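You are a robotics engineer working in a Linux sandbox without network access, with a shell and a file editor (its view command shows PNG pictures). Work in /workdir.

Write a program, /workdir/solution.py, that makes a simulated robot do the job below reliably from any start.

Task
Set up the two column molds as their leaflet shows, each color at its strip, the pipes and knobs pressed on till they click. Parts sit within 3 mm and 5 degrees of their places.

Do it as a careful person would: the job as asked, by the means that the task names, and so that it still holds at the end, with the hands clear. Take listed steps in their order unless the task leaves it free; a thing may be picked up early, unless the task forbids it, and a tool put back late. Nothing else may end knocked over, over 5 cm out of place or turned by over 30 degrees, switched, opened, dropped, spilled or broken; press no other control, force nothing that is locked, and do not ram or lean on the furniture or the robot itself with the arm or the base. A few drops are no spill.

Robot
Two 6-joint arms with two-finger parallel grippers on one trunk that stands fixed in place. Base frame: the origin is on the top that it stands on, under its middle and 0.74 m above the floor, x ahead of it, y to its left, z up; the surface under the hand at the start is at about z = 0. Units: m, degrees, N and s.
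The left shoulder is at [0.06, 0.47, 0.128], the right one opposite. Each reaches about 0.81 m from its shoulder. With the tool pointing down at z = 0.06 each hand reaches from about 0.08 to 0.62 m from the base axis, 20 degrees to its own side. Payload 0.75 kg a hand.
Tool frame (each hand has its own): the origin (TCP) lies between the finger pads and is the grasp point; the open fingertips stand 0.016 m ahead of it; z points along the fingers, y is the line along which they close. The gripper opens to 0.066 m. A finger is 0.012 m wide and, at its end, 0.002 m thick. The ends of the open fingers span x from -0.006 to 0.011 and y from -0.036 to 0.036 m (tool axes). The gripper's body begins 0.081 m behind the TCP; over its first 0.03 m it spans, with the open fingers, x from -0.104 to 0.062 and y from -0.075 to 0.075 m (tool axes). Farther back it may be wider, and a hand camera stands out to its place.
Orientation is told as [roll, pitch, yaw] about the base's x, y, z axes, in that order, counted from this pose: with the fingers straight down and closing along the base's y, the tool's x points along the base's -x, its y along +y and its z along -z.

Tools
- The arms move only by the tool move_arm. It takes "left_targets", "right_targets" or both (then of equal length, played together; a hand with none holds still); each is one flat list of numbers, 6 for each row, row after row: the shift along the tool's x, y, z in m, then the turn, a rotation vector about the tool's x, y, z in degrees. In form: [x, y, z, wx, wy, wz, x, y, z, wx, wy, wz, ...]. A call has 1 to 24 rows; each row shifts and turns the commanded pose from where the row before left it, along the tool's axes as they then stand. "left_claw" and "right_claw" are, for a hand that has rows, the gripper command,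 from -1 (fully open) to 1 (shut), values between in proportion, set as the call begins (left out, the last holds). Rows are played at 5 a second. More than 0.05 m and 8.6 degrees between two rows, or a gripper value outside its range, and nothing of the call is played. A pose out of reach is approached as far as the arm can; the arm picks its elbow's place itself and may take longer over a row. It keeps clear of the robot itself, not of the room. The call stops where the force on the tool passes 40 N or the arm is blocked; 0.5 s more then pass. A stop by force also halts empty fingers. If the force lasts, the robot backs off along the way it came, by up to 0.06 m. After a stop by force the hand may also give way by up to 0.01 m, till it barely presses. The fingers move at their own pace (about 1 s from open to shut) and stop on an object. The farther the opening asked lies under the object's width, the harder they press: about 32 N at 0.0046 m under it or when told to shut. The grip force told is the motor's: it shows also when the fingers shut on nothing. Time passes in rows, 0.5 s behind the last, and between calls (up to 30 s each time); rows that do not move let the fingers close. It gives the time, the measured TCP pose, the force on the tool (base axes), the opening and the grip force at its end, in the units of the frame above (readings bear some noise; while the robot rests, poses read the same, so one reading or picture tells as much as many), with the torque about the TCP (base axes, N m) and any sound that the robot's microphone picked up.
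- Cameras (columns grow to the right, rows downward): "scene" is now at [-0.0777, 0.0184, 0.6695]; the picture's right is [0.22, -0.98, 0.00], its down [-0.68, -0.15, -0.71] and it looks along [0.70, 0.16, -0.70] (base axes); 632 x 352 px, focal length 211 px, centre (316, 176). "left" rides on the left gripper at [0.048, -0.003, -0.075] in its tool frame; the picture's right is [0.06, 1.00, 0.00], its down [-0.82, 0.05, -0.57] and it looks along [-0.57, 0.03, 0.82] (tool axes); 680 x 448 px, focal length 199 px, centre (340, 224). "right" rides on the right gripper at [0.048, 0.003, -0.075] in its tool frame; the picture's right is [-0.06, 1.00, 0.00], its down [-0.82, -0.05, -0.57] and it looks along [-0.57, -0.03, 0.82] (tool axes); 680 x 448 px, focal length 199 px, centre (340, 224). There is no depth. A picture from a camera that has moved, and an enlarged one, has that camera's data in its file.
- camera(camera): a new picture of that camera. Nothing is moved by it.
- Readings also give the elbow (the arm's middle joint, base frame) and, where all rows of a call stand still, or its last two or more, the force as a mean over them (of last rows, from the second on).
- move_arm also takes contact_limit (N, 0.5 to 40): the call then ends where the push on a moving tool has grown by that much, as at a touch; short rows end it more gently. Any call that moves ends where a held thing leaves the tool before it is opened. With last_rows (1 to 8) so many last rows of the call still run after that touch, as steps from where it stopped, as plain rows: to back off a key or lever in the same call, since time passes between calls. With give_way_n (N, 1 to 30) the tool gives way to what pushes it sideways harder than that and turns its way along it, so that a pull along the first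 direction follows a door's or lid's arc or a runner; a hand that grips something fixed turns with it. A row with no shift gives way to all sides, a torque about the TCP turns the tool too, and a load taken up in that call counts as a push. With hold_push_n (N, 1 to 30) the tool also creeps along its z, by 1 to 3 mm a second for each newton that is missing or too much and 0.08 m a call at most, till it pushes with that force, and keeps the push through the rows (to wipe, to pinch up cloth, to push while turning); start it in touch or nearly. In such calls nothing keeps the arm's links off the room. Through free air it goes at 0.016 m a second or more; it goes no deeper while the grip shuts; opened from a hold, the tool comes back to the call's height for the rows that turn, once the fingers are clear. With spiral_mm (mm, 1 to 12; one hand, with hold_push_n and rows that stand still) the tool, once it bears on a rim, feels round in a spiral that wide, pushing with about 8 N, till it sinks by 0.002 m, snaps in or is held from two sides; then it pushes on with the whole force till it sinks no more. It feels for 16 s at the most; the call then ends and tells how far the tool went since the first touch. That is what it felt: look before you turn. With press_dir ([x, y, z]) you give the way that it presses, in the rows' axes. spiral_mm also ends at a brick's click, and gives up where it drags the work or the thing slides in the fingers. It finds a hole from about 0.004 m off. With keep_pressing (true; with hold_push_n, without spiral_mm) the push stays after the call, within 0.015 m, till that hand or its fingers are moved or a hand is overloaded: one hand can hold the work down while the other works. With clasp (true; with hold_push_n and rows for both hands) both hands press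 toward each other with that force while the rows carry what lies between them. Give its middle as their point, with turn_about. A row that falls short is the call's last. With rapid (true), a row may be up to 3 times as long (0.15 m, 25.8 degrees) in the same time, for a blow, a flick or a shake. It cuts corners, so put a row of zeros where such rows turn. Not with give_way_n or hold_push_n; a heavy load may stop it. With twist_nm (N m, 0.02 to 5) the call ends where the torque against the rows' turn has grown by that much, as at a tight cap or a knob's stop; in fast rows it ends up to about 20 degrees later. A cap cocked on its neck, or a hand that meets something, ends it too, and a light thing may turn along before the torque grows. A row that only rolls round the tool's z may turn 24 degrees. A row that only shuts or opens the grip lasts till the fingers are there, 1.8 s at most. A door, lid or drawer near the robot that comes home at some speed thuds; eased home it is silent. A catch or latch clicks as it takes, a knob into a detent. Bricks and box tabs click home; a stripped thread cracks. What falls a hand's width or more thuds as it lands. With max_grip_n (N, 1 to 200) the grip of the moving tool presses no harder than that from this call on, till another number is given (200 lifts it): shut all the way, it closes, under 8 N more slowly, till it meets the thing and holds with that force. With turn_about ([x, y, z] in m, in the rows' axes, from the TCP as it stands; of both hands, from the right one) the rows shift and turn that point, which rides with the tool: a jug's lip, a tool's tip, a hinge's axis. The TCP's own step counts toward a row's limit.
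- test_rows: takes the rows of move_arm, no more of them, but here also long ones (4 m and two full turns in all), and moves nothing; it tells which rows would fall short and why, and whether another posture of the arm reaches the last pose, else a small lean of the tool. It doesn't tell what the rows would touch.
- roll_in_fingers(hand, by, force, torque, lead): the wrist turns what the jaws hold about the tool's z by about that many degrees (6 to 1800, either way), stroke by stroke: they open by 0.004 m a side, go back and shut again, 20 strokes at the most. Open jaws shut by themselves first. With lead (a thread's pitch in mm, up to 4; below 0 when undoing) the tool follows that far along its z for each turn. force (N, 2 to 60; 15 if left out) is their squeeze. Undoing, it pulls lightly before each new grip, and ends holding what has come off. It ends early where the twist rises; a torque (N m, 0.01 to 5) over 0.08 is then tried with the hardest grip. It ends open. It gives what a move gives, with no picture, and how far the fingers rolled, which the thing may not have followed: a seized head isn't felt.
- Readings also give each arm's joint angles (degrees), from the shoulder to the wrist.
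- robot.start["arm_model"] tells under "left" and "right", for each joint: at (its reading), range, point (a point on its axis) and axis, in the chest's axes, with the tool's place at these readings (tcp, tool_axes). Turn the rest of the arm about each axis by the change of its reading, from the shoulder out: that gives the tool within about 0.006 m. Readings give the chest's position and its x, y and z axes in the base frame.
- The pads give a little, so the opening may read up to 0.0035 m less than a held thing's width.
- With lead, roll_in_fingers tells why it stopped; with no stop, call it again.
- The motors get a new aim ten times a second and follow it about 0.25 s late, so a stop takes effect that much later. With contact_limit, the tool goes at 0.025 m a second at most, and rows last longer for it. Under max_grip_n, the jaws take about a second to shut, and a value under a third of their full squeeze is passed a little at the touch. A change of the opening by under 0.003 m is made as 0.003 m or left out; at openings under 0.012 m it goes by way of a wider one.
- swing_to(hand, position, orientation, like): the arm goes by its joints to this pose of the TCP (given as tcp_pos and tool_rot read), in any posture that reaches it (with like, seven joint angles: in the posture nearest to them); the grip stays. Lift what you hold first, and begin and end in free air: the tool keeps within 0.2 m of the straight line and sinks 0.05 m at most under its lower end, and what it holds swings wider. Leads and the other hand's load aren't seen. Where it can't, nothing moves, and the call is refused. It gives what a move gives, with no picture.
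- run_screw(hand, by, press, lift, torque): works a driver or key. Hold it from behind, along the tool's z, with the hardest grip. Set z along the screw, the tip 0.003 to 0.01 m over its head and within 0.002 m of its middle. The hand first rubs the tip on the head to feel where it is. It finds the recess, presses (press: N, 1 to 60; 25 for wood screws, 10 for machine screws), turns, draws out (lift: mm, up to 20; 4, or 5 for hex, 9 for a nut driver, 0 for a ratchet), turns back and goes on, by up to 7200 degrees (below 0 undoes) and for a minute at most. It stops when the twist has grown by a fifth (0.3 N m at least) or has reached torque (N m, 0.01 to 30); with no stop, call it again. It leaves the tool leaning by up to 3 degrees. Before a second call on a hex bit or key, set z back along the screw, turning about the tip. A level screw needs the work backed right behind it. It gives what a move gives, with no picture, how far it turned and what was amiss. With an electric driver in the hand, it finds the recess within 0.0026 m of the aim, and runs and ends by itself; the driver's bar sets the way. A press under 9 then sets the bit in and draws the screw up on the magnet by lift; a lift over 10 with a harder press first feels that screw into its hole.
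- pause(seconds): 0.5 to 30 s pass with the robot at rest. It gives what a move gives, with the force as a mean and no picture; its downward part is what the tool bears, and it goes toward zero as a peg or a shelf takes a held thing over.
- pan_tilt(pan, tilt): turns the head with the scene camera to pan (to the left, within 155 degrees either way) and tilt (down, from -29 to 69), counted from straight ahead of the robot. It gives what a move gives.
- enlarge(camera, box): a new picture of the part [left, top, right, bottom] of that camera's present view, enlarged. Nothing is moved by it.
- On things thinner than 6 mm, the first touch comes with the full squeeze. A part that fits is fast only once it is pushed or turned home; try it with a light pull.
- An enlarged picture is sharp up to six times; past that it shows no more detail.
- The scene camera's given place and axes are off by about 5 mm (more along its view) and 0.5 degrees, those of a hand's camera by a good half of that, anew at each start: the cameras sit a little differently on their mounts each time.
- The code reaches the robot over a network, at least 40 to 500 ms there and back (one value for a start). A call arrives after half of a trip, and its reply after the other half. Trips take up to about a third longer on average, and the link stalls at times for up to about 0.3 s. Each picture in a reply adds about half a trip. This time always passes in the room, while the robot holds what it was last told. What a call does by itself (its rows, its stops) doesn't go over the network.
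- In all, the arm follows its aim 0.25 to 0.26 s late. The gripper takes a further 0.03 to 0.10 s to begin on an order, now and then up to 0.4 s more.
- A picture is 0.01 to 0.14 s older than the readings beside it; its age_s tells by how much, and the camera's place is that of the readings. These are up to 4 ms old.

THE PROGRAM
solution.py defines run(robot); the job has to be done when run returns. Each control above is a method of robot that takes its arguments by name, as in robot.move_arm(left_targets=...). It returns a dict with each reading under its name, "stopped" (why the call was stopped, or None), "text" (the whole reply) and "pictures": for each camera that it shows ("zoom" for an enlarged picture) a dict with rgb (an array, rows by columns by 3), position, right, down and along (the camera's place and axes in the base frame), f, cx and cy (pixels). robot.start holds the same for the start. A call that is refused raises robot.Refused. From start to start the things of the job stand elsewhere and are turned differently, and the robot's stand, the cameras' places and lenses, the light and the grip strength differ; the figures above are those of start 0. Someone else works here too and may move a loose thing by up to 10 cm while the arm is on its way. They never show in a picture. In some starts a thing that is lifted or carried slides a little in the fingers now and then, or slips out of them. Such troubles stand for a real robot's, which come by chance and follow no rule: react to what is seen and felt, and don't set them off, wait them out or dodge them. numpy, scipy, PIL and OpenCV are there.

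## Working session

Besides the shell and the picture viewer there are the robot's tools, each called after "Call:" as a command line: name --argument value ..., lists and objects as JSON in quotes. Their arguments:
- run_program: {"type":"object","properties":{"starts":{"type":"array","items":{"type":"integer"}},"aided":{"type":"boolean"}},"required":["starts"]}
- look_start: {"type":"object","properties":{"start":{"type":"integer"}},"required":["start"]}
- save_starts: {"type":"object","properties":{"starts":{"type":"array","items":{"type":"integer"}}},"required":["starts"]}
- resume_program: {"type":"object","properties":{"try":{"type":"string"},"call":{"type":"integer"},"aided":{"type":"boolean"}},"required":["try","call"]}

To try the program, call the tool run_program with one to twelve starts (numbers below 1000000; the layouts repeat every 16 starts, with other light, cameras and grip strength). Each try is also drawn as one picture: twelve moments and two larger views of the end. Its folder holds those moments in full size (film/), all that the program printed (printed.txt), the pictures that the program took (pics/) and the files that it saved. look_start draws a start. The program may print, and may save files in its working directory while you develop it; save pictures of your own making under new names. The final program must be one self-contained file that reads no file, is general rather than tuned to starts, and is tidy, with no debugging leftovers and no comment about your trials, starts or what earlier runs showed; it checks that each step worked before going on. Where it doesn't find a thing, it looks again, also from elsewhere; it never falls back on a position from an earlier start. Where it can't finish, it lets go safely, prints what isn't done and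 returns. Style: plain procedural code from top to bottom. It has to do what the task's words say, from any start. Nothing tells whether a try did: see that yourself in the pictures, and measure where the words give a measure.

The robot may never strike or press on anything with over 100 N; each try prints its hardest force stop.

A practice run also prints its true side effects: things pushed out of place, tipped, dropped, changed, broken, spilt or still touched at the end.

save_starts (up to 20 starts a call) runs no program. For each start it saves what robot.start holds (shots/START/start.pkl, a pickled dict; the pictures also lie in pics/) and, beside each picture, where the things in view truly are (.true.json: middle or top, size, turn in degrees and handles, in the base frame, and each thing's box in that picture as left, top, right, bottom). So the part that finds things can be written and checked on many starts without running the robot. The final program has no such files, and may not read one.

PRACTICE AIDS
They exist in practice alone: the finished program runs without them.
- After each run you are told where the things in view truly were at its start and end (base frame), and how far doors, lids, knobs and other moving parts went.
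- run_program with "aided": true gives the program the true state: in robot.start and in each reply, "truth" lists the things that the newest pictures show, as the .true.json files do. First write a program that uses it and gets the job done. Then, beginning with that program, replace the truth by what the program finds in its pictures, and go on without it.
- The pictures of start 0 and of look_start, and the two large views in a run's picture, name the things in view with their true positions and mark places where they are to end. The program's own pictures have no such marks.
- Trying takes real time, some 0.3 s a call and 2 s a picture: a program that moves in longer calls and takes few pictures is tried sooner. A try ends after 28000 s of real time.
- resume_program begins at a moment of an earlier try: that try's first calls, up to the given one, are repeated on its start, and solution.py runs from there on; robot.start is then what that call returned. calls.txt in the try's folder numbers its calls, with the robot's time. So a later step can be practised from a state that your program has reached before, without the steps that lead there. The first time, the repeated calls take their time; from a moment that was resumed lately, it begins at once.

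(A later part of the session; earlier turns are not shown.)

```bash
cd /workdir; cat src/p5_plan.py
```

```text
# ---------------------------------------------------------------- keeping clear


def distance_to(points, bodies):
    """Distance from each point to the nearest of the bodies, taken as solid; below zero inside."""
    nearest = np.ones(points.shape[:-1])
    for body in bodies:
        local = (points - body.T[:3, 3]) @ body.T[:3, :3]
        if body.kind in ("stand", "bar"):
            size = surface(body.kind).max(0)
            pieces = [np.abs(local - UP * size[2] / 2) - size * [1, 1, 0.5]]
        else:
            radial = np.hypot(local[..., 0], local[..., 1])
            pieces = [np.stack([radial - radius, np.abs(local[..., 2] - height / 2) - height / 2], -1)
                      for radius, height in CYLINDERS[body.kind]]
        for beyond in pieces:
            nearest = np.minimum(nearest, length(np.maximum(beyond, 0)) + np.minimum(beyond.max(-1), 0))
    return nearest


def box_points(low, high):
    """Points on the edges and faces of a box."""
    axes = [np.linspace(a, b, int((b - a) / 0.018) + 2) for a, b in zip(low, high)]
    points = np.array(list(product(*axes)))
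    return points[((points == low) | (points == high)).any(1)]


@lru_cache(maxsize=16)
def hand_points(opening):
    """Points of the fingers, and of the rest of the hand, in tool axes."""
    finger = np.vstack([FINGER[:4] + share * (FINGER[4:] - FINGER[:4]) for share in (0, 0.15, 0.3, 0.5, 0.75, 1)])
    bulk = [box_points(*box) for box in (FINGER_RAIL, *HAND_BOXES)]
    bulk += on_both_fingers(box_corners(*FINGER_CARRIAGE), opening)
    return np.vstack(on_both_fingers(finger, opening)), np.vstack(bulk)


def distance_to_room(points):
    """Distance from each point to the leaflets, the wall, the head's pole and what else lies on the table."""
    x, y, z = np.moveaxis(points, -1, 0)
    row, column = (np.clip(((axis - grid[0]) / GRID_STEP + 0.5).astype(int), 0, len(grid) - 1)
                   for axis, grid in ((x, GRID_X), (y, GRID_Y)))
    leaflets = np.maximum(before_backdrop(points), z - LEAFLET_HEIGHT)
    clutter = np.hypot(world.clutter[row, column], np.maximum(z - CLUTTER_HEIGHT, 0))
    return np.min([leaflets, world.wall - 0.01 - y, np.hypot(x, y) - 0.05, clutter], 0)


def distance_to_link(points, start, end):
    start, way = start[:, None], (end - start)[:, None]
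    share = np.clip(((points - start) * way).sum(-1) / (way * way).sum(-1), 0, 1)
    return length(points - start - share[..., None] * way)


def clearance(arm, q, opening, bodies, target=None, load=None):
    """The least room that the arm has at each of the joint angles q; load is a held part's points in tool axes.

    At a target the fingers are guided by sight: they may all but touch it, and their other room counts threefold.
    """
    T, joints, _ = chain(arm, q + arm.offsets)
    T, (shoulder, _, elbow, wrist, _, _) = arm.correction @ T, carry(arm.correction, joints)
    fingers, bulk = (carry(T, points) for points in hand_points(round(opening, 3)))
    shares = np.linspace(0, 1, 7)[:, None]
    links = np.concatenate([elbow[:, None] + shares * (wrist - elbow)[:, None],
                            wrist[:, None] + 0.06 * shares[::3] * T[:, None, :3, 2]], 1)
    hand = bulk if load is None else np.concatenate([bulk, carry(T, load)], 1)

    def room(points, obstacles):
        return np.min([distance_to(points, obstacles), distance_to_room(points), points[..., 2]], (0, 2))

    rooms = [room(fingers, bodies) * (3 if target else 1), room(hand, bodies + [target] * bool(target)) - 0.002,
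             room(links, bodies) - 0.045]
    rooms.append(100 * distance_to(fingers, [target] * bool(target)).min(1))
    rooms.append(distance_to_link(hand, elbow, wrist + 0.2 * (elbow - wrist)).min(1) - 0.03)
    rooms.append(distance_to_link(hand, shoulder - 0.1 * UP, elbow).min(1) - 0.07)
    parked = world.arms["left" if arm.side == "right" else "right"].shoulder[1]
    rooms.append(np.abs(hand[..., 1] - parked).min(1) - 0.1)
    return np.min(rooms, 0)


def is_held(body):
    return any(arm.held is body for arm in world.arms.values())


def known_bodies(without=None):
    """The stand and all parts whose place is known and that are not in a hand."""
    return [body for body in [world.stand, *world.parts]
            if body.T is not None and body is not without and not is_held(body)]


def load_of(arm):
    return None if arm.held is None else carry(arm.in_hand, surface(arm.held.kind))


def route(arm, goal, margin):
    """Joint angles to pass through on a way to goal with this much room, found by growing a tree from each end."""
    bodies, load, ends = known_bodies(), load_of(arm), np.array([arm.q, goal])
    at_ends = clearance(arm, ends, arm.opening, bodies, load=load)
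    scale = np.array([0.5, 0.5, 0.4, 0.25, 0.25, 0.12])

    def clear(start, end):
        q = np.linspace(start, end, int(length((end - start) * scale) / 0.015) + 2)
        needed = np.minimum(margin, (at_ends - 0.003 + 0.15 * length((q[:, None] - ends) * scale)).min(1))
        return all(np.all(clearance(arm, q[i::4], arm.opening, bodies, load=load) > needed[i::4])
                   for i in range(min(4, len(q))))

    trees = [[[arm.q]], [[goal]]]
    path = [arm.q, goal] if clear(arm.q, goal) else None
    for attempt in range(400):
        if path:
            break
        mine, other = trees[attempt % 2], trees[1 - attempt % 2]
        if attempt < 80:
            raised = ends[0] + world.random.random() * (ends[1] - ends[0]) - np.array([0, 12, 8, 0, 0, 0]) * DEG
            q = np.clip(raised + world.random.normal(size=6) * 10 * DEG, JOINT_LOW, JOINT_HIGH)
        else:
            q = world.random.uniform(JOINT_LOW, JOINT_HIGH)
        branch = min(mine, key=lambda nodes: length((nodes[-1] - q) * scale))
        q = branch[-1] + (q - branch[-1]) * min(1.0, 0.15 / length((q - branch[-1]) * scale))
        if clear(branch[-1], q):
            mine.append(branch + [q])
            facing = min(other, key=lambda nodes: length((nodes[-1] - q) * scale))
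            if clear(q, facing[-1]):
                path = (mine[-1] + facing[::-1])[::1 - 2 * (attempt % 2)]
    short, at = [], 0
    while path and at < len(path) - 1:
        at = next(i for i in range(len(path) - 1, at, -1) if i == at + 1 or clear(path[at], path[i]))
        short.append(path[at])
    return short


def travel(arm, goal):
    """Takes the arm through free air to the joint angles goal."""
    if np.isnan(goal).any():
        raise Trouble("a pose is out of reach")
    arm.correction = arm.mounting
    stops = [arm.q] + (route(arm, goal, 0.03) or route(arm, goal, 0.018))
    if len(stops) == 1:
        raise Trouble("there is no clear way for the arm")
    slowing = goal + (stops[-2] - goal) * min(0.5, 2 * DEG / (np.abs(stops[-2] - goal).max() + 1e-9))
    aims = [aim_for(arm, q, q) for q in stops[1:-1]]
    aims += [aim_for(arm, q, stops[-2]) for q in (slowing, (slowing + 3 * goal) / 4, goal)]
    arrived = drive(arm, aims, 0.04 if arm.held is None else 0.03)
    miss = twist_between(tool_pose(arm), tool_pose(arm, goal))
    note("  travel", len(stops) - 1, miss[:3] / DEG, miss[3:] * 1000)  #D
    if not arrived or length(miss[:3]) > 6 * DEG or length(miss[3:]) > 0.02:
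        raise Trouble("the arm was stopped on its way")


# ---------------------------------------------------------------- choosing grasps


def turns_about_axis(kind):
    """The turns after which a part fits its place just the same."""
    return pose(R=spin(2, np.arange(0, 360, 180 if kind == "bar" else 15) * DEG))


def hold_for(kind, T):
    if kind == "screen" and lean(T) > 45 * DEG:
        return HOLDS["fallen screen"]
    return HOLDS["bar on edge" if is_on_edge(kind, T) else kind]


def opening_for(hold):
    return hold.width + 2 * hold.spare


def grasps_for(kind, hold, makeshift):
    """Tool poses in a part's frame, and their costs. Those along the first index differ by a turn that doesn't matter.

    Makeshift grasps only serve to move a part on the table. The bar is then also taken off its middle, or with the
    hand leaning away from what stands beside it. A screen is installed with little tilt, which keeps its disc in view.
    """
    tilts = np.arange(-180, 180, 7.5)
    variants = [(pose(), 0, 0)]
    if hold is HOLDS["bar on edge"]:
        variants = [(pose([0, y, (BAR_HEIGHT + LUG_HEIGHT) / 2], spin(1, 90 * DEG)) @ turn, 0, 20 * abs(y))
                    for y in (0, -0.019, 0.019, -0.072, 0.072) for turn in turns_about_axis(kind)]
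    elif hold is HOLDS["fallen screen"]:
        variants = [(pose(z * UP), 0, 20 * abs(z)) for z in (0, -0.045, -0.025, 0.02, 0.04)]
    elif makeshift and kind == "bar":
        variants += [(pose([0, y, 0]), 0, 20 * abs(y)) for y in (-0.03, 0.03, -0.06, 0.06)]
        variants += [(pose(0.00015 * abs(roll) * UP), roll, abs(roll) / 8) for roll in (-8, 8, -15, 15)]
    elif makeshift and kind in ("cup", "knob"):
        variants += [(pose((height_of(kind) - 2 * hold.height) * UP), 0, 0.5)]
    tilt_costs = np.minimum(((np.abs(tilts) - hold.tilt) / 25) ** 2, 2 if makeshift else np.inf)
    tilt_costs += AWKWARD * ((tilts < -25) | (tilts > 10)) * (kind == "screen" and not makeshift)
    grasps, costs = [], []
    for frame, roll, cost in variants:
        R = spin(2, 90 * DEG) @ spin(1, tilts * DEG) @ spin(0, roll * DEG) @ TOOL_DOWN
        grasps.append(frame @ pose(hold.height * UP - R @ [PINCH_X, 0, hold.depth], R))
        costs.append(cost + tilt_costs)
    return turns_about_axis(kind)[:, None] @ np.concatenate(grasps), np.concatenate(costs)


def way_out(tool):
    """The direction nearest to upward in which open fingers leave what lies between them."""
    return unit(UP - tool[..., :3, 1] * tool[..., 2:3, 1])


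def share_of_stand_in_view(arm, q):
    camera = world.cameras[arm.side]
    seen = carry(inverse(tool_pose(arm, q) @ arm.lens) @ world.stand.T, surface("stand"))
    return in_frame(camera, camera.centre + camera.f * seen[..., :2] / np.maximum(seen[..., 2:], 1e-4)).mean(-1)


def pose_costs(arm, tools, hold, target, lift):
    """How awkward it is to come down by lift to each tool pose; infinite where it can't be done."""
    stages = np.array([joints_for(arm, shifted(tools, share * lift * way_out(tools))) for share in (0, 0.4, 1)])
    usable = ~np.isnan(stages).any((0, -1)) & (tools[..., 2, 2] < -0.4) & (np.abs(tools[..., 2, 1]) < 0.82)
    costs = np.full(usable.shape, np.inf)
    if usable.any():
        q = stages[:, usable]
        bodies = known_bodies(world.part)
        room = np.min([clearance(arm, stage, opening_for(hold), bodies, target) for stage in q], 0)
        margin = np.minimum(q - JOINT_LOW, JOINT_HIGH - q).min(0)
        awkward = 4 * ramp(room, 0.02, 0.005) ** 2 + 2 * (ramp(margin, 10 * DEG, 0) ** 2).sum(-1)
        awkward += 0.4 * q[0, :, 3] ** 2 + 0.1 * q[0, :, 5] ** 2 + 6 * tools[usable][:, 2, 1] ** 2
        awkward += 3 * ramp(q[..., 2].max(0), 125 * DEG, 155 * DEG) ** 2
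        if distance_to(target.T[:3, 3] * [1, 1, 0], [world.stand]) < 0.001:
            awkward += 20 * ramp(share_of_stand_in_view(arm, q[-1]), 0.7, 0.1) ** 2
        costs[usable] = np.where((room > 0.006) & (margin.min(-1) > 0), awkward, np.inf)
    return costs


def ways_to_take(kind, start, makeshift=False):
    """For each arm, the grasps that can take a part from start, with their costs. Either end of a pipe will do."""
    hold, ways = hold_for(kind, start), []
    grasps, grasp_costs = grasps_for(kind, hold, makeshift)
    for arm, T in product(world.arms.values(), [start, flipped(kind, start)] if kind == "pipe" else [start]):
        costs = pose_costs(arm, T @ grasps, hold, new_body(kind, T), HOVER) + grasp_costs + 0.5 * (not arm.sightings)
        costs += 0.5 * world.setbacks * world.random.random(costs.shape)
        possible = np.isfinite(costs.min(0))
        if possible.any():
            ways.append(Record(kind=kind, arm=arm, hold=hold, start=T,
                               grasps=grasps[:, possible], costs=costs[:, possible]))
    return ways


def plan_move(ways, goal, lift):
    """The best of these ways to take a part that lets it be set down at goal. Its cost is infinite if there is none."""
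    plans = [Record(cost=np.inf)]
    for way in ways:
        costs = way.costs + pose_costs(way.arm, goal @ way.grasps, way.hold, new_body(way.kind, goal), lift).min(0)
        grasp = way.grasps[np.unravel_index(costs.argmin(), costs.shape)]
        plans.append(Record(arm=way.arm, hold=way.hold, start=way.start, grasp=grasp, goal=goal, cost=costs.min()))
    return min(plans, key=lambda plan: plan.cost)


def free_places():
    """Places on the table with much room around them, the nearest to the stand first."""
    places = TABLE[::8, ::8].reshape(-1, 3)
    places = places[(places[:, 0] > 0.14) & (np.abs(places[:, 1] - 0.1) < 0.35)] + 0.01 * UP
    room = np.minimum(distance_to(places, known_bodies(world.part)), distance_to_room(places))
    order = np.argsort(0.25 * length(places - world.stand.T[:3, 3]) - np.minimum(room, 0.09))
    return [places[i] * [1, 1, 0] for i in order if room[i] > 0.04]


def lies_free(kind, T):
    points = carry(T, surface(kind))
    return min(distance_to(points, known_bodies(world.part)).min(), distance_to_room(points).min()) > 0.015


def spots_at(place, kind, T):
    """The poses in which a part at the pose T could be set down at this place, none more overturned than it is.

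    A bar that lies on its edge is also set down leaning so far that it drops onto its lugs.
    """
    rests = [tipped(kind, degrees) for degrees in (37, -37, 90, -90)] if is_on_edge(kind, T) else rest_poses(kind)
    turns = {"bar": (0, 90), "pipe": (0, 90)}.get(kind, (0, 90, 180, 270))
    spots = [pose(place, spin(2, turn * DEG)) @ rest for rest in rests if lean(rest) < lean(T) + 5 * DEG
             for turn in (turns[:1] if looks_same_turned(kind, rest) else turns)]
    return [spot for spot in spots if lies_free(kind, spot)]


def onward_cost(kind, T, goal, lift):
    """What it costs to bring a part on from T to goal, if need be after righting it where it lies."""
    if kind == "bar" and lean(T) < 45 * DEG:
        T = level(T)
    cost = plan_move(ways_to_take(kind, T), goal, lift).cost
    if cost < AWKWARD or lean(T) < 45 * DEG:
        return cost
    ways, place = ways_to_take(kind, T, makeshift=True), middle_of(new_body(kind, T)) * [1, 1, 0]
    righted = [spot for spot in spots_at(place, kind, T) if lean(spot) < lean(T) - 45 * DEG]
    return min([cost] + [12 * lean(T) + plan_move(ways, spot, HOVER).cost for spot in righted])


def plan_for(part, goal, lift):
    """The best move of a part to goal or, if that is awkward, to a place or side from which it can be brought on."""
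    best = plan_move(ways_to_take(part.kind, part.T), goal, lift)
    ways = ways_to_take(part.kind, part.T, makeshift=True) if best.cost > AWKWARD else []
    for count, place in enumerate(free_places()[::3]):
        if not ways or best.cost < 6 + 3 * max(count - 3, 0):
            break
        for spot in spots_at(place, part.kind, part.T):
            plan = plan_move(ways, spot, HOVER)
            if plan.cost < best.cost:
                plan.cost += onward_cost(part.kind, spot, goal, lift)
                best = plan if plan.cost < best.cost else best
    return best
```

```bash
cd /workdir; cat src/p6_look.py
```

```text
# ---------------------------------------------------------------- looking with the head


def take_view(camera, T, points=None, spare=0.01):
    """A picture from a camera at the pose T, enlarged to the points and spare room around them."""
    if points is None:
        return new_view(world.robot.camera(camera=camera)["pictures"][camera], T)
    whole = world.cameras[camera]
    whole.T = T
    pixels, distance = np.clip(project(whole, points), 0, whole.size), length(points - T[:3, 3]).min()
    low, high = pixels.min(0), pixels.max(0)
    share = max(((high - low + 2 * spare * whole.f / distance) / whole.size).max(), 0.00035 * whole.f / distance, 1 / 6)
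    size = whole.size * min(share, 1)
    corner = np.clip((low + high - size) / 2, 0, whole.size - size)
    box = [int(round(x)) for x in (*corner, *(corner + size))]
    return new_view(world.robot.enlarge(camera=camera, box=box)["pictures"]["zoom"], T)


def points_of(*bodies):
    return np.vstack([carry(body.T, surface(body.kind)) for body in bodies])


def turn_head(pan, tilt):
    world.robot.pan_tilt(pan=pan, tilt=tilt)
    world.head_as_read = camera_pose(world.robot.camera(camera="scene")["pictures"]["scene"])


def head_view(points=None, spare=0.01):
    return take_view("scene", world.head_as_read @ world.head_error, points, spare)


def judge_find(body, view, known):
    """Fits a body near its pose and returns the merit of that, which is less where a false find is likely."""
    reach = 0.024 if body.kind == "pipe" else 0.012
    swing = 180 * DEG if body.kind == "screen" else 12 * DEG
    merit = fit_on_table(view, body, known, reach, swing, give=0.004 if body is world.stand else 0.0005)
    merit -= 0.15 * sum(is_like(body.T, wrong) for wrong in body.refuted)
    return merit - 0.15 * (length(body.T[:3, 3] - world.stand.T[:3, 3]) > 0.38)


def lies_as_usual(kind, T):
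    return kind == "pipe" or lean(T) < 10 * DEG


def search(body, overview, look=head_view):
    """Finds a body where it was, where it was to go or where its colour shows. Returns the merit of the find.

    A body that is not found keeps its last pose, since it may be hidden there.
    """
    known, best = known_bodies(body), Record(evidence=0, merit=0, T=body.T)
    least = 0.4 if body.T is None and not body.refuted else 0.5
    expected = [] if body.T is None else [body.T]
    if body.delivered:
        expected.append(nominal_pose(body.kind, body.seat))
    untried = expected + guesses(overview, body.kind, body.colour, known)[:9]
    while untried:
        sights = np.array([colour_centre(body, T) for T in untried]) - overview.T[:3, 3]
        near = length(np.cross(unit(sights), sights[0])) < 0.02
        rivals, untried = list(compress(untried, near)), list(compress(untried, ~near))
        view = look(points_of(*(new_body(body.kind, T) for T in rivals)), 0.03)
        for body.T in rivals:
            merit = judge_find(body, view, known)
            plausibility = 1 if body.fell or lies_as_usual(body.kind, body.T) else 0.4
            evidence = (merit - least) * body.shown / view.f * plausibility
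            note("search", body.kind, body.colour, middle_of(body), lean(body.T) / DEG, merit, body.support, evidence * 1000)  #D
            possible = any(is_like(body.T, T) for T in expected) or distance_to(points_of(body), known).min() > -0.004
            if evidence > best.evidence and possible:
                best = Record(evidence=evidence, merit=merit, T=body.T)
                keep("search", view, [body], known)  #D
        if best.merit > 0.97 or (best.merit > 0.68 and lies_as_usual(body.kind, best.T)):
            break
    body.T = best.T
    if best.merit:
        body.colouring = colour_score(overview, body.kind, body.colour, body.T) * (look is head_view)
    return best.merit


def refute(part):
    """Forgets a part's pose, and has later searches doubt it."""
    part.T, part.refuted = None, part.refuted + [part.T]


def is_like(T, other):
    return length(T[:3, 3] - other[:3, 3]) < 0.01 and T[:3, 2] @ other[:3, 2] > 0.95


def find_stand(overview):
    """Finds the stand, takes it as the measure of the head camera's error, and reads the colours of its strips."""
    stand = world.stand
    if not search(stand, overview):
        return False
    view = head_view(points_of(stand), 0.02)
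    freedom = loose(view, 0.5 * DEG, 0.005)
    view.T, stand.T = level(stand.T) @ inverse(stand.T) @ view.T, level(stand.T)
    fit([view], [stand], [freedom, loose(stand, [1e-5, 1e-5, 0.1], [0.02, 0.02, 1e-5])])
    world.head_error = inverse(world.head_as_read) @ view.T
    strips = carry(stand.T, colour_marks("stand", None)[1][1]).reshape(2, -1, 3)
    side = np.argmax(sample(view, colour_maps(view)["pink"] - colour_maps(view)["blue"], strips).mean(1)) * 2 - 1
    world.seats = {"pink": side * SEAT_OFFSET, "blue": -side * SEAT_OFFSET}
    note("stand", stand.T[:3, 3], stand.support, twist_between(pose(), world.head_error), world.seats)  #D
    return True


def follow_stand(overview):
    """Checks that the stand is where it was, or else finds it and what is built on it. Tells whether it was seen."""
    stand, before = world.stand, world.stand.T
    built = [(part, inverse(before) @ part.T) for part in world.parts if part.placed]
    view = head_view(points_of(stand), 0.02)
    fit([view], [stand], [loose(stand, [1e-5, 1e-5, 0.02], [0.003, 0.003, 1e-5])], known_bodies(stand))
    note("follow", twist_between(before, stand.T), stand.support)  #D
    seen = stand.support > 0.7
    if not seen:
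        stand.T = before
        for part, _ in built:
            part.T = None
        seen = search(stand, overview)
    shift = length(points_of(stand) - carry(before, surface("stand"))).max()
    stand.T = level(stand.T) if shift > 0.002 else before
    for part, T in built:
        part.T = stand.T @ T
    if shift > 0.005:
        for arm in world.arms.values():
            arm.sightings = []
    return seen


def level(T):
    """The nearest pose flat on the table."""
    return pose(T[:3, 3] * [1, 1, 0], spin(2, np.arctan2(T[1, 0], T[0, 0])))


def sits_in_place(part):
    miss = part.T[:3, 3] - nominal_pose(part.kind, part.seat)[:3, 3]
    return part.support > 0.65 and part.shown > 15 and length(miss) < 0.003 and lean(part.T) < 4 * DEG


def look_in_place(part):
    """Takes a part that left the fingers over its place as placed if, and only if, the head sees it sit there."""
    before, part.T, part.placed = part.T, nominal_pose(part.kind, part.seat), True
    view = head_view(points_of(part))
    fit([view], [part], [loose(part, 0.005, [0.001, 0.001, 0.0003])], known_bodies(part))
    note("in place?", part.kind, part.support, part.shown, (part.T - nominal_pose(part.kind, part.seat))[:3, 3] * 1000)  #D
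    keep("place", view, [part], known_bodies(part))  #D
    if not sits_in_place(part):
        part.T, part.placed = before, False


def loose_parts():
    return [part for part in world.parts if not part.placed and not is_held(part)]


def follow_parts(overview):
    """Checks that the cups sit in the stand and that the loose parts are where they were, and searches for the rest.

    A doubtful find counts only after all clear ones, and only till the next look, so that it can't mask another part.
    """
    for part in [cup for cup in world.parts if cup.placed and cup.kind == "cup"] + loose_parts():
        if part.delivered and not SEATS[part.kind].clicks:
            look_in_place(part)
    for part in loose_parts():
        part.T = None if part.doubtful else part.T
    for part in loose_parts():
        if part.T is not None and colour_score(overview, part.kind, part.colour, part.T) < part.colouring - 0.15:
            note("lost", part.kind, part.colour, colour_score(overview, part.kind, part.colour, part.T), part.colouring)  #D
            search(part, overview)
    for last_chance in (False, True):
        for part in loose_parts():
            if part.T is None:
                part.doubtful = search(part, overview) < 0.63
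                part.T = None if part.doubtful and not last_chance else part.T


def survey(needed=()):
    """With the arms aside, brings the places of the stand and the loose parts up to date.

    Looks again with the head turned otherwise, and then with the hands, until one of the needed parts is found.
    """
    for arm in world.arms.values():
        park(arm)
    area, stand_seen = box_corners([0.03, -0.3, 0], [0.66, 0.58, 0]), False
    for direction in HEAD_DIRECTIONS:
        if direction != world.head_direction:
            world.head_direction = direction
            turn_head(*direction)
        whole, overview = head_view(), head_view(area)
        if world.stand.T is None:
            map_surroundings(whole, [])
            if not find_stand(overview):
                continue
            whole.T = overview.T = world.head_as_read @ world.head_error
        elif not follow_stand(overview):
            continue
        stand_seen = True
        follow_parts(overview)
        map_surroundings(whole, known_bodies())
        keep("overview", overview, known_bodies())  #D
        if not needed or any(part.T is not None for part in needed):
            return
    if not stand_seen:
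        raise Trouble("the stand can't be seen")
    search_by_hand(needed)


def is_parked(arm):
    return np.abs(arm.q - PARKED).max() < 5 * DEG


def park(arm):
    if not is_parked(arm):
        travel(arm, PARKED)


# ---------------------------------------------------------------- looking with a hand


def hand_view(arm, points=None, spare=0.01):
    view = take_view(arm.side, tool_pose(arm) @ arm.lens, points, spare)
    view.riders = [(new_body("fingers", None, opening=arm.opening), inverse(arm.lens))]
    if arm.held is not None:
        view.riders.append((arm.held, inverse(arm.lens) @ arm.in_hand))
    return view


def measure_lens(arm, picture):
    """Finds the hand camera's true place from the outline of the fingers in its picture."""
    fingers = new_body("fingers", pose(UP), opening=arm.opening)
    view = new_view(picture, fingers.T @ arm.lens)
    light = np.exp(view.tones[..., :1] - np.percentile(view.tones[..., 0], 80))
    view.tones = (np.clip(light, 0.33, 0.6) * [4, 0, 0]).astype(np.float32)
    freedom = loose(view, 0.1 * DEG, 0.004)
    view.T = shifted(view.T, -view.T[:3, :2] @ best_shift(view, [fingers], 20)[0] * 0.1 / view.f)
    fit([view], [fingers], [freedom])
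    note("lens", arm.side, twist_between(freedom.start, view.T) * 1000, fingers.support)  #D
    if fingers.support > 0.6:
        arm.lens, arm.lens_doubt = inverse(fingers.T) @ view.T, 0.0007
    arm.lens_guess = arm.lens


def calibrate(arm):
    """Fits the joints' offsets, the arm's mounting and its camera's place to the sightings of the stand.

    A sighting that is at odds with the others is dropped.
    """
    q, seen, weights = (np.array(column) for column in zip(*arm.sightings))
    spread = np.repeat([2.5 * DEG, 0.3 * DEG, 0.01, 0.004, 0.3 * DEG, arm.lens_doubt], [6, 3, 2, 1, 3, 3])

    def model(x):
        x = x * spread
        return x[:6], nudged(pose(arm.shoulder), x[6:12]) @ pose(-arm.shoulder), nudged(arm.lens_guess, x[12:])

    def misses(x):
        offsets, mounting, lens = model(x)
        T = mounting @ chain(arm, q + offsets)[0] @ lens
        turns = Rotation.from_matrix(seen[:, :3, :3] @ np.swapaxes(T[:, :3, :3], 1, 2)).as_rotvec()
        scaled = (weights @ np.c_[turns, seen[:, :3, 3] - T[:, :3, 3]][..., None]).ravel()
        return np.r_[scaled / (1 + (scaled / 3) ** 2) ** 0.25, x]

    result = least_squares(misses, np.zeros(18), method="lm")
    discord = length(result.fun[:-18].reshape(-1, 6))
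    if len(q) > 3 and discord.max() > 4:
        note("dropped", discord)  #D
        arm.sightings.pop(discord.argmax())
        return calibrate(arm)
    arm.offsets, arm.mounting, arm.lens = model(result.x)
    arm.correction = arm.mounting
    note("calibrated", arm.side, len(q), result.x[:9] * spread[:9] / DEG, result.x[9:12] * spread[9:12] * 1000, result.x[12:15] * spread[12:15] / DEG, result.x[15:] * spread[15:] * 1000, np.sqrt(np.mean(result.fun**2)))  #D


def sight_stand(arm, view, turn=0.4 * DEG, shift=0.002, parts=()):
    """Finds a hand camera's true pose from the stand, and on the way refits the given (part, turn, shift).

    Tells whether the stand was made out.
    """
    stand, start = world.stand, view.T
    bodies = [stand] + [part for part, _, _ in parts]
    others = [body for body in known_bodies() if not any(body is own for own in bodies)]
    free = [loose(view, turn, shift)] + [loose(*entry) for entry in parts]
    turn_view_onto(view, bodies, turn, shift, others)
    information = fit([view], bodies, free, others, sigmas=(6, 4, 2.5, 1.5, 1, 1) if turn > DEG else (3, 2, 1.5, 1, 1))
    note("sight", twist_between(start, view.T)[:3] / DEG, twist_between(start, view.T)[3:] * 1000, [(b.kind, b.shown, b.support) for b in bodies])  #D
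    keep("sight", view, bodies, others)  #D
    if stand.support < 0.5 or sum(body.shown * body.support for body in bodies) < 30 or stand.shown < 15:
        for entry in free:
            entry.thing.T = entry.start
        return False
    information[:6, :6] -= 0.99 * free[0].weight
    doubt = np.linalg.inv(information)[:6, :6] + np.diag(np.r_[np.full(3, 0.15 * DEG), np.full(3, 0.0007)] ** 2)
    view.sighting = (arm.q, view.T, np.linalg.cholesky(np.linalg.inv(doubt)).T)
    arm.correction = view.T @ inverse(tool_pose(arm) @ arm.lens) @ arm.correction
    return True


def lookouts(arm, points, near, far, room):
    """Many joint angles from which the hand's camera sees the points past the fingers, from near to far away."""
    q = world.random.uniform(JOINT_LOW + 5 * DEG, JOINT_HIGH - 5 * DEG, (150000, 6))
    T = arm.mounting @ chain(arm, q + arm.offsets)[0] @ arm.lens
    seen = (points - T[:, None, :3, 3]) @ T[:, :3, :3]
    across, down = np.moveaxis(seen[..., :2] / np.maximum(seen[..., 2:], 1e-3), 2, 0)
    sight = points.mean(0) - T[:, :3, 3]
    good = np.all((np.abs(across) < 1.1) & (down > -0.95) & (down < -0.15), 1) & (unit(sight)[:, 2] < -0.65)
    q = q[good & (length(sight) > near) & (length(sight) < far) & (np.abs(q[:, 3]) < 70 * DEG)][:400]
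    return q[clearance(arm, q, arm.opening, known_bodies(), load=load_of(arm)) > room] if len(q) else q


def learn_arm(arm):
    """Calibrates an arm by looking at the stand from several sides, unless that has been done."""
    if len(arm.sightings) >= 6:
        return
    corners = carry(world.stand.T, box_corners([-0.04, -0.09, STAND_HEIGHT], [0.04, 0.09, STAND_HEIGHT])[::2])
    choices, visited = lookouts(arm, corners, 0.17, 0.33, 0.05), []
    cups = [(part, 1e-4, [0.0004, 0.0004, 0.0001]) for part in world.parts if part.placed and part.kind == "cup"]
    while len(arm.sightings) < 6:
        if len(visited) == 12 or not len(choices):
            arm.sightings = []
            raise Trouble("the hand's camera can't make out the stand")
        if visited:
            q = choices[length((choices[:, None] - visited) * [3, 1.5, 1.5, 1, 1, 0.6]).min(1).argmax()]
        else:
            q = choices[length((choices - np.median(choices, 0)) * [1, 1, 1, 2, 1, 1]).argmin()]
        visited.append(q)
        travel(arm, q)
        rough = len(arm.sightings) >= 3 or sight_stand(arm, hand_view(arm), 4 * DEG, 0.01, cups)
        view = hand_view(arm, corners, 0.02)
        if rough and sight_stand(arm, view, 0.95 * DEG, 0.005, cups) and world.stand.support > 0.8:
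            arm.sightings.append(view.sighting)
            calibrate(arm)


def search_by_hand(needed):
    """Looks for one of the needed parts with the hands' cameras, over one patch of the table after the other."""
    for ahead, aside in product((0.11, -0.14), (0, 0.24, -0.24)):
        patch = world.stand.T[:3, 3] + [ahead, aside, 0]
        arm = world.arms["left" if patch[1] > 0 else "right"]
        learn_arm(arm)
        choices = lookouts(arm, patch[None], 0.22, 0.35, 0.04)
        if len(choices):
            travel(arm, choices[np.argmax(unit(tool_pose(arm, choices)[:, :3, 3] - patch)[:, 2])])
            overview = hand_view(arm)
            found = any(search(part, overview, partial(hand_view, arm)) for part in needed)
            park(arm)
            if found:
                return
    raise Trouble("it can't be found")
```

```bash
cd /workdir; cat src/p7_handle.py
```

```text
# ---------------------------------------------------------------- fine motion


def glide(arm, goal, pace=0.012, touching=False, **options):
    """Moves the tool along a straight line to the pose goal; with a contact limit, as far as that lets it."""
    start = tool_pose(arm)
    way = twist_between(start, goal)
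    count = int(length(way[3:]) / pace) + 1
    q = joints_for(arm, np.array([nudged(start, way * (i + 1) / count) for i in range(count)]))
    if np.isnan(q).any():
        raise Trouble("a pose is out of reach")
    aims = [aim_for(arm, now, last) for now, last in zip(q, [arm.q, *q])]
    arrived = drive(arm, aims, pace + 0.004, touching, **options)
    note("  glide", twist_between(tool_pose(arm), goal)[:3] / DEG, twist_between(tool_pose(arm), goal)[3:] * 1000)  #D
    if not arrived and not options:
        raise Trouble("the hand met something")


def steer(arm, offset, goal, gap, tolerance, turn_tolerance=3 * DEG):
    """Brings the frame that rides at offset on the tool to gap above goal.

    It is lined up so that lowering the shoulder alone, which disturbs the other joints least, lands it on goal.
    Returns the sideways miss of that landing.
    """
    weights = 1 / np.array([1.2 * DEG, 1.2 * DEG, turn_tolerance / 2, 0.0002, 0.0002, 0.0002])
    reluctance = np.diag(1 / (np.array([3, 100, 0.6, 0.8, 1, 2]) * DEG))
    for attempt in range(12):
        T = tool_pose(arm) @ offset
        J, error = jacobian(arm, arm.q, T[:3, 3]), twist_between(T, goal)
        left = error - J[:, 1] * error[5] / J[5, 1]
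        miss, height = length(left[3:5]), -error[5]
        note("  steer", left[:3] / DEG, left[3:5] * 1000, height * 1000)  #D
        level = length(left[:2]) < 1.3 * DEG * (1 + attempt / 5) and abs(left[2]) < turn_tolerance
        if (miss < tolerance * (1 + attempt / 5) and level and abs(height - gap) < 0.0025) or attempt == 11:
            return miss
        A, b = np.vstack([J * weights[:, None], reluctance]), np.r_[error * weights, np.zeros(6)]
        step = np.linalg.lstsq(A, b, rcond=None)[0]
        step[1] += gap / J[5, 1]
        step[1] *= abs(step[1] * J[5, 1]) > 0.002
        step *= np.abs(step) > 0.04 * DEG
        drive(arm, [aim_for(arm, arm.q + 0.85 * step)], pace=0.006)


def lower_shoulder(arm, height):
    """Lowers the held part's foot towards this height by the shoulder alone, with the other joints unstrained."""
    foot = (tool_pose(arm) @ arm.in_hand)[:3, 3]
    q = arm.q + np.eye(6)[1] * (height - foot[2]) / jacobian(arm, arm.q, foot)[5, 1]
    drive(arm, [aim_for(arm, q)], pace=0.003, touching=True)


def press(arm, offset, goal, force):
    """Pushes the frame at offset straight down with about this force, in line with goal. Returns its height."""
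    T = tool_pose(arm) @ offset
    q = joints_for(arm, shifted(goal, UP * (T[2, 3] - goal[2, 3])) @ inverse(offset))
    q = arm.q if np.isnan(q).any() else q
    torque, (sag, play) = -force * jacobian(arm, arm.q, T[:3, 3])[5], lag_at(arm, q)
    drive(arm, [q + sag + torque / STIFFNESS + play * np.clip(torque, -1, 1)], pace=0.004, touching=True)
    note("  press", force, twist_between(goal, tool_pose(arm) @ offset)[:3] / DEG, twist_between(goal, tool_pose(arm) @ offset)[3:] * 1000, arm.force, world.clicked)  #D
    return (tool_pose(arm) @ offset)[2, 3]


def back_off(arm):
    """Draws the fingers away from what is between them, or lifts what they hold clear, as far as the arm reaches."""
    tool, distance = tool_pose(arm), HOVER
    if arm.held is not None:
        while distance < 0.14 and distance_to(carry(tool, load_of(arm)) + distance * UP, known_bodies()).min() < 0.008:
            distance += 0.02
    for share in (1, 0.85, 0.7, 0.4):
        goal = shifted(tool, share * distance * way_out(tool))
        if not np.isnan(joints_for(arm, goal)).any():
            return glide(arm, goal, 0.008)


# ---------------------------------------------------------------- picking up


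def look_at_loose(arm, part, reach):
    """Refits a loose part in the hand's picture. Tells whether it was there.

    From the head, a fallen part may have been mistaken for its flipped self, so that is tried as well.
    """
    before, others, fits = part.T, known_bodies(part), []
    view = hand_view(arm, points_of(part), reach + 0.01)
    doubtful = part.fell and part.kind in ("cup", "bar", "knob") and reach > 0.01
    for part.T in [before, flipped(part.kind, before)] if doubtful else [before]:
        fit_on_table(view, part, others, reach, 3 * DEG, give=0.002)
        note("look", part.kind, twist_between(before, part.T)[:3] / DEG, twist_between(before, part.T)[3:] * 1000, part.support, part.shown)  #D
        keep("look" + "f" * int(part.T[:3, 2] @ before[:3, 2] < 0), view, [part], others)  #D
        if part.shown >= 20 and part.support > HOLDS[part.kind].support - 0.05 * min(len(part.refuted), 2):
            fits.append(((part.support - 0.6) * part.shown * (0.2 + holes_agree(view, part, others)), part.T))
    part.T = max(fits, key=lambda entry: entry[0])[1] if fits else before
    if part.T[:3, 2] @ before[:3, 2] < 0:
        part.colouring = 0
        raise Trouble("it lies the other way round")
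    return bool(fits)


def confirm(arm, part, reach):
    if not look_at_loose(arm, part, reach):
        refute(part)
        raise Trouble("it was not where it had been seen")


def fits_in_hand(arm, view, swing):
    """Two fits of the held part, as (support, pose): after this swing in the fingers, and after the best slide too."""
    part, tool, others, fits = arm.held, tool_pose(arm), known_bodies(), []
    pinch = pose([PINCH_X, 0, arm.hold.depth])
    slides = np.linspace(-0.009, 0.009, 19)
    swings, x, z = (grid.ravel() for grid in np.meshgrid(np.linspace(-12, 12, 17) * DEG, slides, slides))
    poses = tool @ pinch @ pose(np.c_[x, 0 * x, z], spin(1, swing + swings)) @ inverse(pinch) @ arm.in_hand
    part.T = poses[len(poses) // 2]
    for bonus, part.T in ((0.05 * (not swing), part.T), (0, poses[edge_scores(view, part, poses, others).argmax()])):
        freedom = loose(part, np.array([1, 3, 2]) * DEG, 0.002, tool[:3, :3])
        fit([view], [part], [freedom], others, sigmas=(2.5, 1.5, 1, 1))
        fits.append((part.support + bonus, part.T))
    return fits


def look_in_hand(arm, view=None):
    """Measures how the held part sits between the fingers, where it may have slid or swung."""
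    part, tool, before = arm.held, tool_pose(arm), arm.in_hand
    part.T = tool @ before
    points = points_of(part)
    view = view or hand_view(arm, points, 0.015)
    fits = [(0.6, part.T), *fits_in_hand(arm, view, 0)]
    if max(support for support, _ in fits) <= 0.6:
        view = hand_view(arm, points, 0.05)
        for swing in np.array([-45, -30, -15, 15, 30, 45]) * DEG:
            fits += [(support - 0.1, T) for support, T in fits_in_hand(arm, view, swing)]
    part.support, part.T = max(fits, key=lambda entry: entry[0])
    arm.in_hand = inverse(tool) @ part.T
    note("in hand", part.kind, twist_between(before, arm.in_hand)[:3] / DEG, twist_between(before, arm.in_hand)[3:] * 1000, [f[0] for f in fits[1:]], part.shown, arm.opening)  #D
    keep("hand", view, [part])  #D


def pick_up(part, plan):
    """Takes a part by the planned grasp, guided by the hand's camera, and lifts it."""
    arm, hold = plan.arm, plan.hold

    def grasp(gap):
        return shifted(part.T @ plan.grasp, gap * way_out(part.T @ plan.grasp))

    part.T = plan.start
    set_grip(arm, opening_for(hold))
    travel(arm, joints_for(arm, grasp(HOVER)))
    confirm(arm, part, 0.014)
    glide(arm, grasp(0.028))
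    confirm(arm, part, 0.005)
    steer(arm, pose(), grasp(0.022), 0.002, 0.0015, 1.5 * DEG)
    glide(arm, grasp(0.005), 0.006)
    look_at_loose(arm, part, 0.004)
    steer(arm, pose(), grasp(0), 0, 0.0012, 1.5 * DEG)
    arm.hold, arm.in_hand = hold, inverse(tool_pose(arm)) @ part.T
    set_grip(arm, 0, hold.force)
    note("gripped", arm.opening, twist_between(inverse(plan.grasp), arm.in_hand)[:3] / DEG, twist_between(inverse(plan.grasp), arm.in_hand)[3:] * 1000)  #D
    if not holds(arm):
        set_grip(arm, opening_for(hold))
        part.colouring = np.inf
        raise Trouble("the fingers missed it")
    arm.in_hand[1, 3] -= carry(arm.in_hand @ plan.grasp, [PINCH_X, 0, hold.depth])[1]
    arm.held, arm.tries, arm.taken_at = part, 0, tool_pose(arm)
    part.origin, part.delivered, part.doubtful, part.refuted = part.T, False, False, []
    back_off(arm)
    look_in_hand(arm)


# ---------------------------------------------------------------- setting down


def stage(arm, goal, lift, slant=0.0):
    """Carries the held part to lift above goal, turned as suits the arm. Returns that turn, in the part's frame.

    A slant about the pinch lets one edge dip into a hole first, which then guides the rest like a funnel.
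    That edge should face the shoulder, towards which the hand drifts as it sinks.
    """
    part, hold = arm.held, arm.hold
    pinch = pose(R=spin(2, np.arctan2(-arm.in_hand[1, 0], arm.in_hand[1, 1])))
    slants = [pinch @ pose(R=spin(1, angle)) @ inverse(pinch) for angle in {slant, -slant}]
    turns = np.concatenate([turns_about_axis(part.kind) @ T for T in slants])
    tools = goal @ turns @ inverse(arm.in_hand)
    costs = pose_costs(arm, shifted(tools, 0.004 * UP), hold, new_body(part.kind, goal), lift - 0.004)
    costs += 20 * (goal @ turns)[:, :2, 2] @ unit(goal[:2, 3] - arm.shoulder[:2]) * bool(slant)
    if not np.isfinite(costs.min()):
        raise Trouble("it can't be set down as it is held")
    travel(arm, joints_for(arm, shifted(tools[costs.argmin()], lift * UP)))
    return turns[costs.argmin()]


def release(arm):
    """Takes the strain off and opens the fingers."""
    part, hold = arm.held, arm.hold
    drive(arm, [aim_for(arm, arm.q)], pace=0.004, touching=True)
    part.T, part.colouring, arm.held = tool_pose(arm) @ arm.in_hand, np.inf, None
    set_grip(arm, opening_for(hold), hold.force)


def set_down(arm, goal):
    """Sets the held part on the table."""
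    part = arm.held
    goal = goal @ stage(arm, goal, HOVER)
    look_in_hand(arm)
    glide(arm, shifted(goal, 0.008 * UP) @ inverse(arm.in_hand))
    steer(arm, arm.in_hand, goal, 0.005, 0.004)
    lower_shoulder(arm, goal[2, 3] - 0.004)
    release(arm)
    part.T, part.fell = goal, part.fell and lean(goal) > 60 * DEG
    back_off(arm)


def put_back(arm):
    """Returns the hand to where it took its part, lowers that till it rests, and opens the fingers."""
    travel(arm, joints_for(arm, shifted(arm.taken_at, HOVER * way_out(arm.taken_at))))
    look_in_hand(arm)
    resting = arm.held.origin @ inverse(arm.in_hand)
    let_go(arm, arm.taken_at if np.isnan(joints_for(arm, resting)).any() else resting)


def let_go(arm, goal):
    glide(arm, shifted(goal, 0.02 * UP))
    glide(arm, shifted(goal, -0.003 * UP), 0.004, touching=True, contact_limit=15)
    release(arm)
    back_off(arm)


def part_for(kind, colour):
    """The part of this kind that is placed at the strip of this colour."""
    return next(part for part in world.parts if part.placed and part.kind == kind and part.seat == colour)


def nominal_pose(kind, colour):
    return world.stand.T @ pose([0, world.seats.get(colour, 0), SEATS[kind].height])


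def entry_pose(kind, colour):
    """The pose in which a part is about to enter its place, from where the parts below it truly are."""
    T = nominal_pose(kind, colour)
    if kind == "cup":
        return shifted(T, RECESS_DEPTH * UP)
    if kind == "bar":
        tips = [carry(part_for("screen", seat).T, ROD_LENGTH * UP) for seat in sorted(world.seats, key=world.seats.get)]
        along = tips[1] - tips[0]
        return pose(np.mean(tips, 0) - LUG_HEIGHT * UP, spin(2, np.arctan2(-along[0], along[1])))
    below = part_for(SEATS[kind].onto, colour)
    return pose(carry(below.T, height_of(below.kind) * UP), T[:3, :3])


def staging_height(kind, colour):
    return entry_pose(kind, colour)[2, 3] - SEATS[kind].height + SEATS[kind].staging


def locate_rod(screen, view):
    """Finds where a screen's rod stands in its pipe, if the view shows its tip from above."""
    nominal, others, eye = nominal_pose("screen", screen.seat), known_bodies(screen), view.T[:3, 3]
    tip = carry(screen.T, ring(ROD_RADIUS, ROD_LENGTH, 1)[:, :3])
    if min(unit(tip[0] - eye) @ np.c_[-UP, view.T[:3, 2]]) < 0.8:
        return
    if hidden(tip, eye, blockers(view, others)).any() or not in_frame(view, project(view, tip)).all():
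        return
    shifts = level_grid(0.003, 0.00027)
    scores = edge_scores(view, screen, shifted(nominal, shifts), others) - length(shifts) / 0.002
    screen.T = shifted(nominal, shifts[scores.argmax()])
    fit([view], [screen], [loose(screen, 1e-5, [0.0005, 0.0005, 1e-5])], others, sigmas=(1.5, 1, 1))
    note("rod", screen.seat, (screen.T[:3, 3] - nominal[:3, 3]) * 1000, screen.shown, screen.support)  #D
    keep("rod", view, [screen], others)  #D


def look_at_work(arm, newcomer=None):
    """Measures the hand camera's pose, the placed parts and the held part in one picture."""
    built = [part for part in world.parts if part.placed]
    for part in built:
        if part.kind in ("cup", "pipe"):
            part.T = nominal_pose(part.kind, part.seat)
    if arm.held is not None:
        arm.held.T = tool_pose(arm) @ arm.in_hand
    view = hand_view(arm, points_of(world.stand, *built, *filter(None, [arm.held])))
    slacks = [(part, 4 if part is newcomer else 1) for part in built if part.kind != "screen"]
    parts = [(part, [0.001, 0.001, 0.004 * slack], [0.0004 * slack, 0.0004 * slack, 0.0001]) for part, slack in slacks]
    if not sight_stand(arm, view, parts=parts):
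        raise Trouble("the stand was not where it had been seen")
    if arm.held is not None:
        look_in_hand(arm, view)
        view.riders[1] = (arm.held, inverse(arm.lens) @ arm.in_hand)
    for part in built:
        if part.kind == "screen":
            locate_rod(part, view)


def height_held(arm):
    return (tool_pose(arm) @ arm.in_hand)[2, 3]


def dips_in(arm, entry, final):
    """Lowers the held part gently from entry towards final. Tells whether it went in, not held up or turned aside."""
    part, top = arm.held, entry[2, 3]
    for stroke in (0.005, 0.008):
        lower_shoulder(arm, top - stroke)
        if height_held(arm) < top - 0.003:
            break
        if stroke == 0.008 or (part.kind == "screen" and height_held(arm) > top - 0.001):
            return False
    look_in_hand(arm)
    miss = twist_between(entry, part.T)[3:]
    note("dip", part.kind, twist_between(entry, part.T)[:3] / DEG, miss * 1000, arm.force)  #D
    if miss[2] > -0.002 or length(miss[:2]) > 0.004 or lean(part.T) > lean(entry) + 3 * DEG:
        return False
    if top - final[2, 3] < 0.015:
        return True
    for goal in (shifted(entry, -0.012 * UP), shifted(final, 0.005 * UP)):
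        if goal[2, 3] < height_held(arm) - 0.003:
            glide(arm, goal @ inverse(arm.in_hand), 0.004, touching=True)
        if height_held(arm) > goal[2, 3] + 0.005:
            return False
    return True


def enter(arm, colour, turn):
    """Lines the held part up over its place and lowers it most of the way in. Returns the pose in which it is to end.

    If it keeps landing on the rim, it is aimed farther and farther round the measured place.
    """
    kind, home = arm.held.kind, nominal_pose(arm.held.kind, colour)
    gap = 0.005 + CUP_RADIUS * lean(turn)
    for attempt in range(10):
        look_at_work(arm)
        glide(arm, shifted(entry_pose(kind, colour) @ turn, (gap + 0.004) * UP) @ inverse(arm.in_hand), 0.006)
        look_at_work(arm)
        aside = spin(2, 2.4 * attempt) @ [0.0006 * max(attempt - 1, 0) ** 0.5, 0, 0]
        entry = shifted(entry_pose(kind, colour) @ turn, aside)
        final = home @ turn if kind == "screen" else shifted(entry, UP * (home[2, 3] - entry[2, 3]))
        steer(arm, arm.in_hand, entry, gap + 0.001, 0.0006, (0.4 if kind == "bar" else 5) * DEG)
        if dips_in(arm, entry, final):
            note("entry", kind, attempt)  #D
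            return final
        note("no entry", kind, attempt, twist_between(entry, tool_pose(arm) @ arm.in_hand)[3:] * 1000, arm.force)  #D
        glide(arm, shifted(entry, SEATS[kind].staging * UP) @ inverse(arm.in_hand), 0.006)
    raise Trouble("it doesn't go in")


def press_home(arm, final):
    """Presses the held part down, harder and harder, till it clicks."""
    for attempt in range(3):
        for force in PRESS_FORCES:
            if world.clicked:
                return
            if press(arm, arm.in_hand, final, force) < final[2, 3] - 0.005:
                break
        if world.clicked:
            return
        drive(arm, [aim_for(arm, arm.q)], pace=0.004, touching=True)
        look_at_work(arm)
    raise Trouble("it doesn't click")


def install(arm, colour):
    """Puts the held part into its place, lets go and checks that it sits there."""
    part, seat = arm.held, SEATS[arm.held.kind]
    home = nominal_pose(part.kind, colour)
    arm.tries, world.clicked = arm.tries + 1, False
    turn = stage(arm, home, staging_height(part.kind, colour), seat.slant)
    for other in loose_parts():
        other.delivered = False
    part.delivered, part.seat = True, colour
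    world.turn = turn; checkpoint("in", part.kind + str(colour))  #D
    final = enter(arm, colour, turn)
    if part.kind == "screen":
        steer(arm, arm.in_hand, final, 0.004, 0.0006)
    for stroke in (0.001, 0.004):
        lower_shoulder(arm, final[2, 3] - stroke)
        if height_held(arm) < final[2, 3] + 0.0015:
            break
    note("lowered", twist_between(final, tool_pose(arm) @ arm.in_hand)[3:] * 1000, arm.force)  #D
    if seat.clicks:
        press_home(arm, final)
    release(arm)
    let_go_at = part.T
    part.T, part.placed, part.support = final if part.kind in ("bar", "knob") else home, True, 0.0
    back_off(arm)
    look_at_work(arm, part)
    note("placed", part.kind, colour, twist_between(home, part.T)[3:] * 1000, lean(part.T) / DEG, part.support)  #D
    if not seat.clicks and not sits_in_place(part):
        part.T, part.placed = let_go_at, False
        raise Trouble("it is not seen to sit in its place")
```

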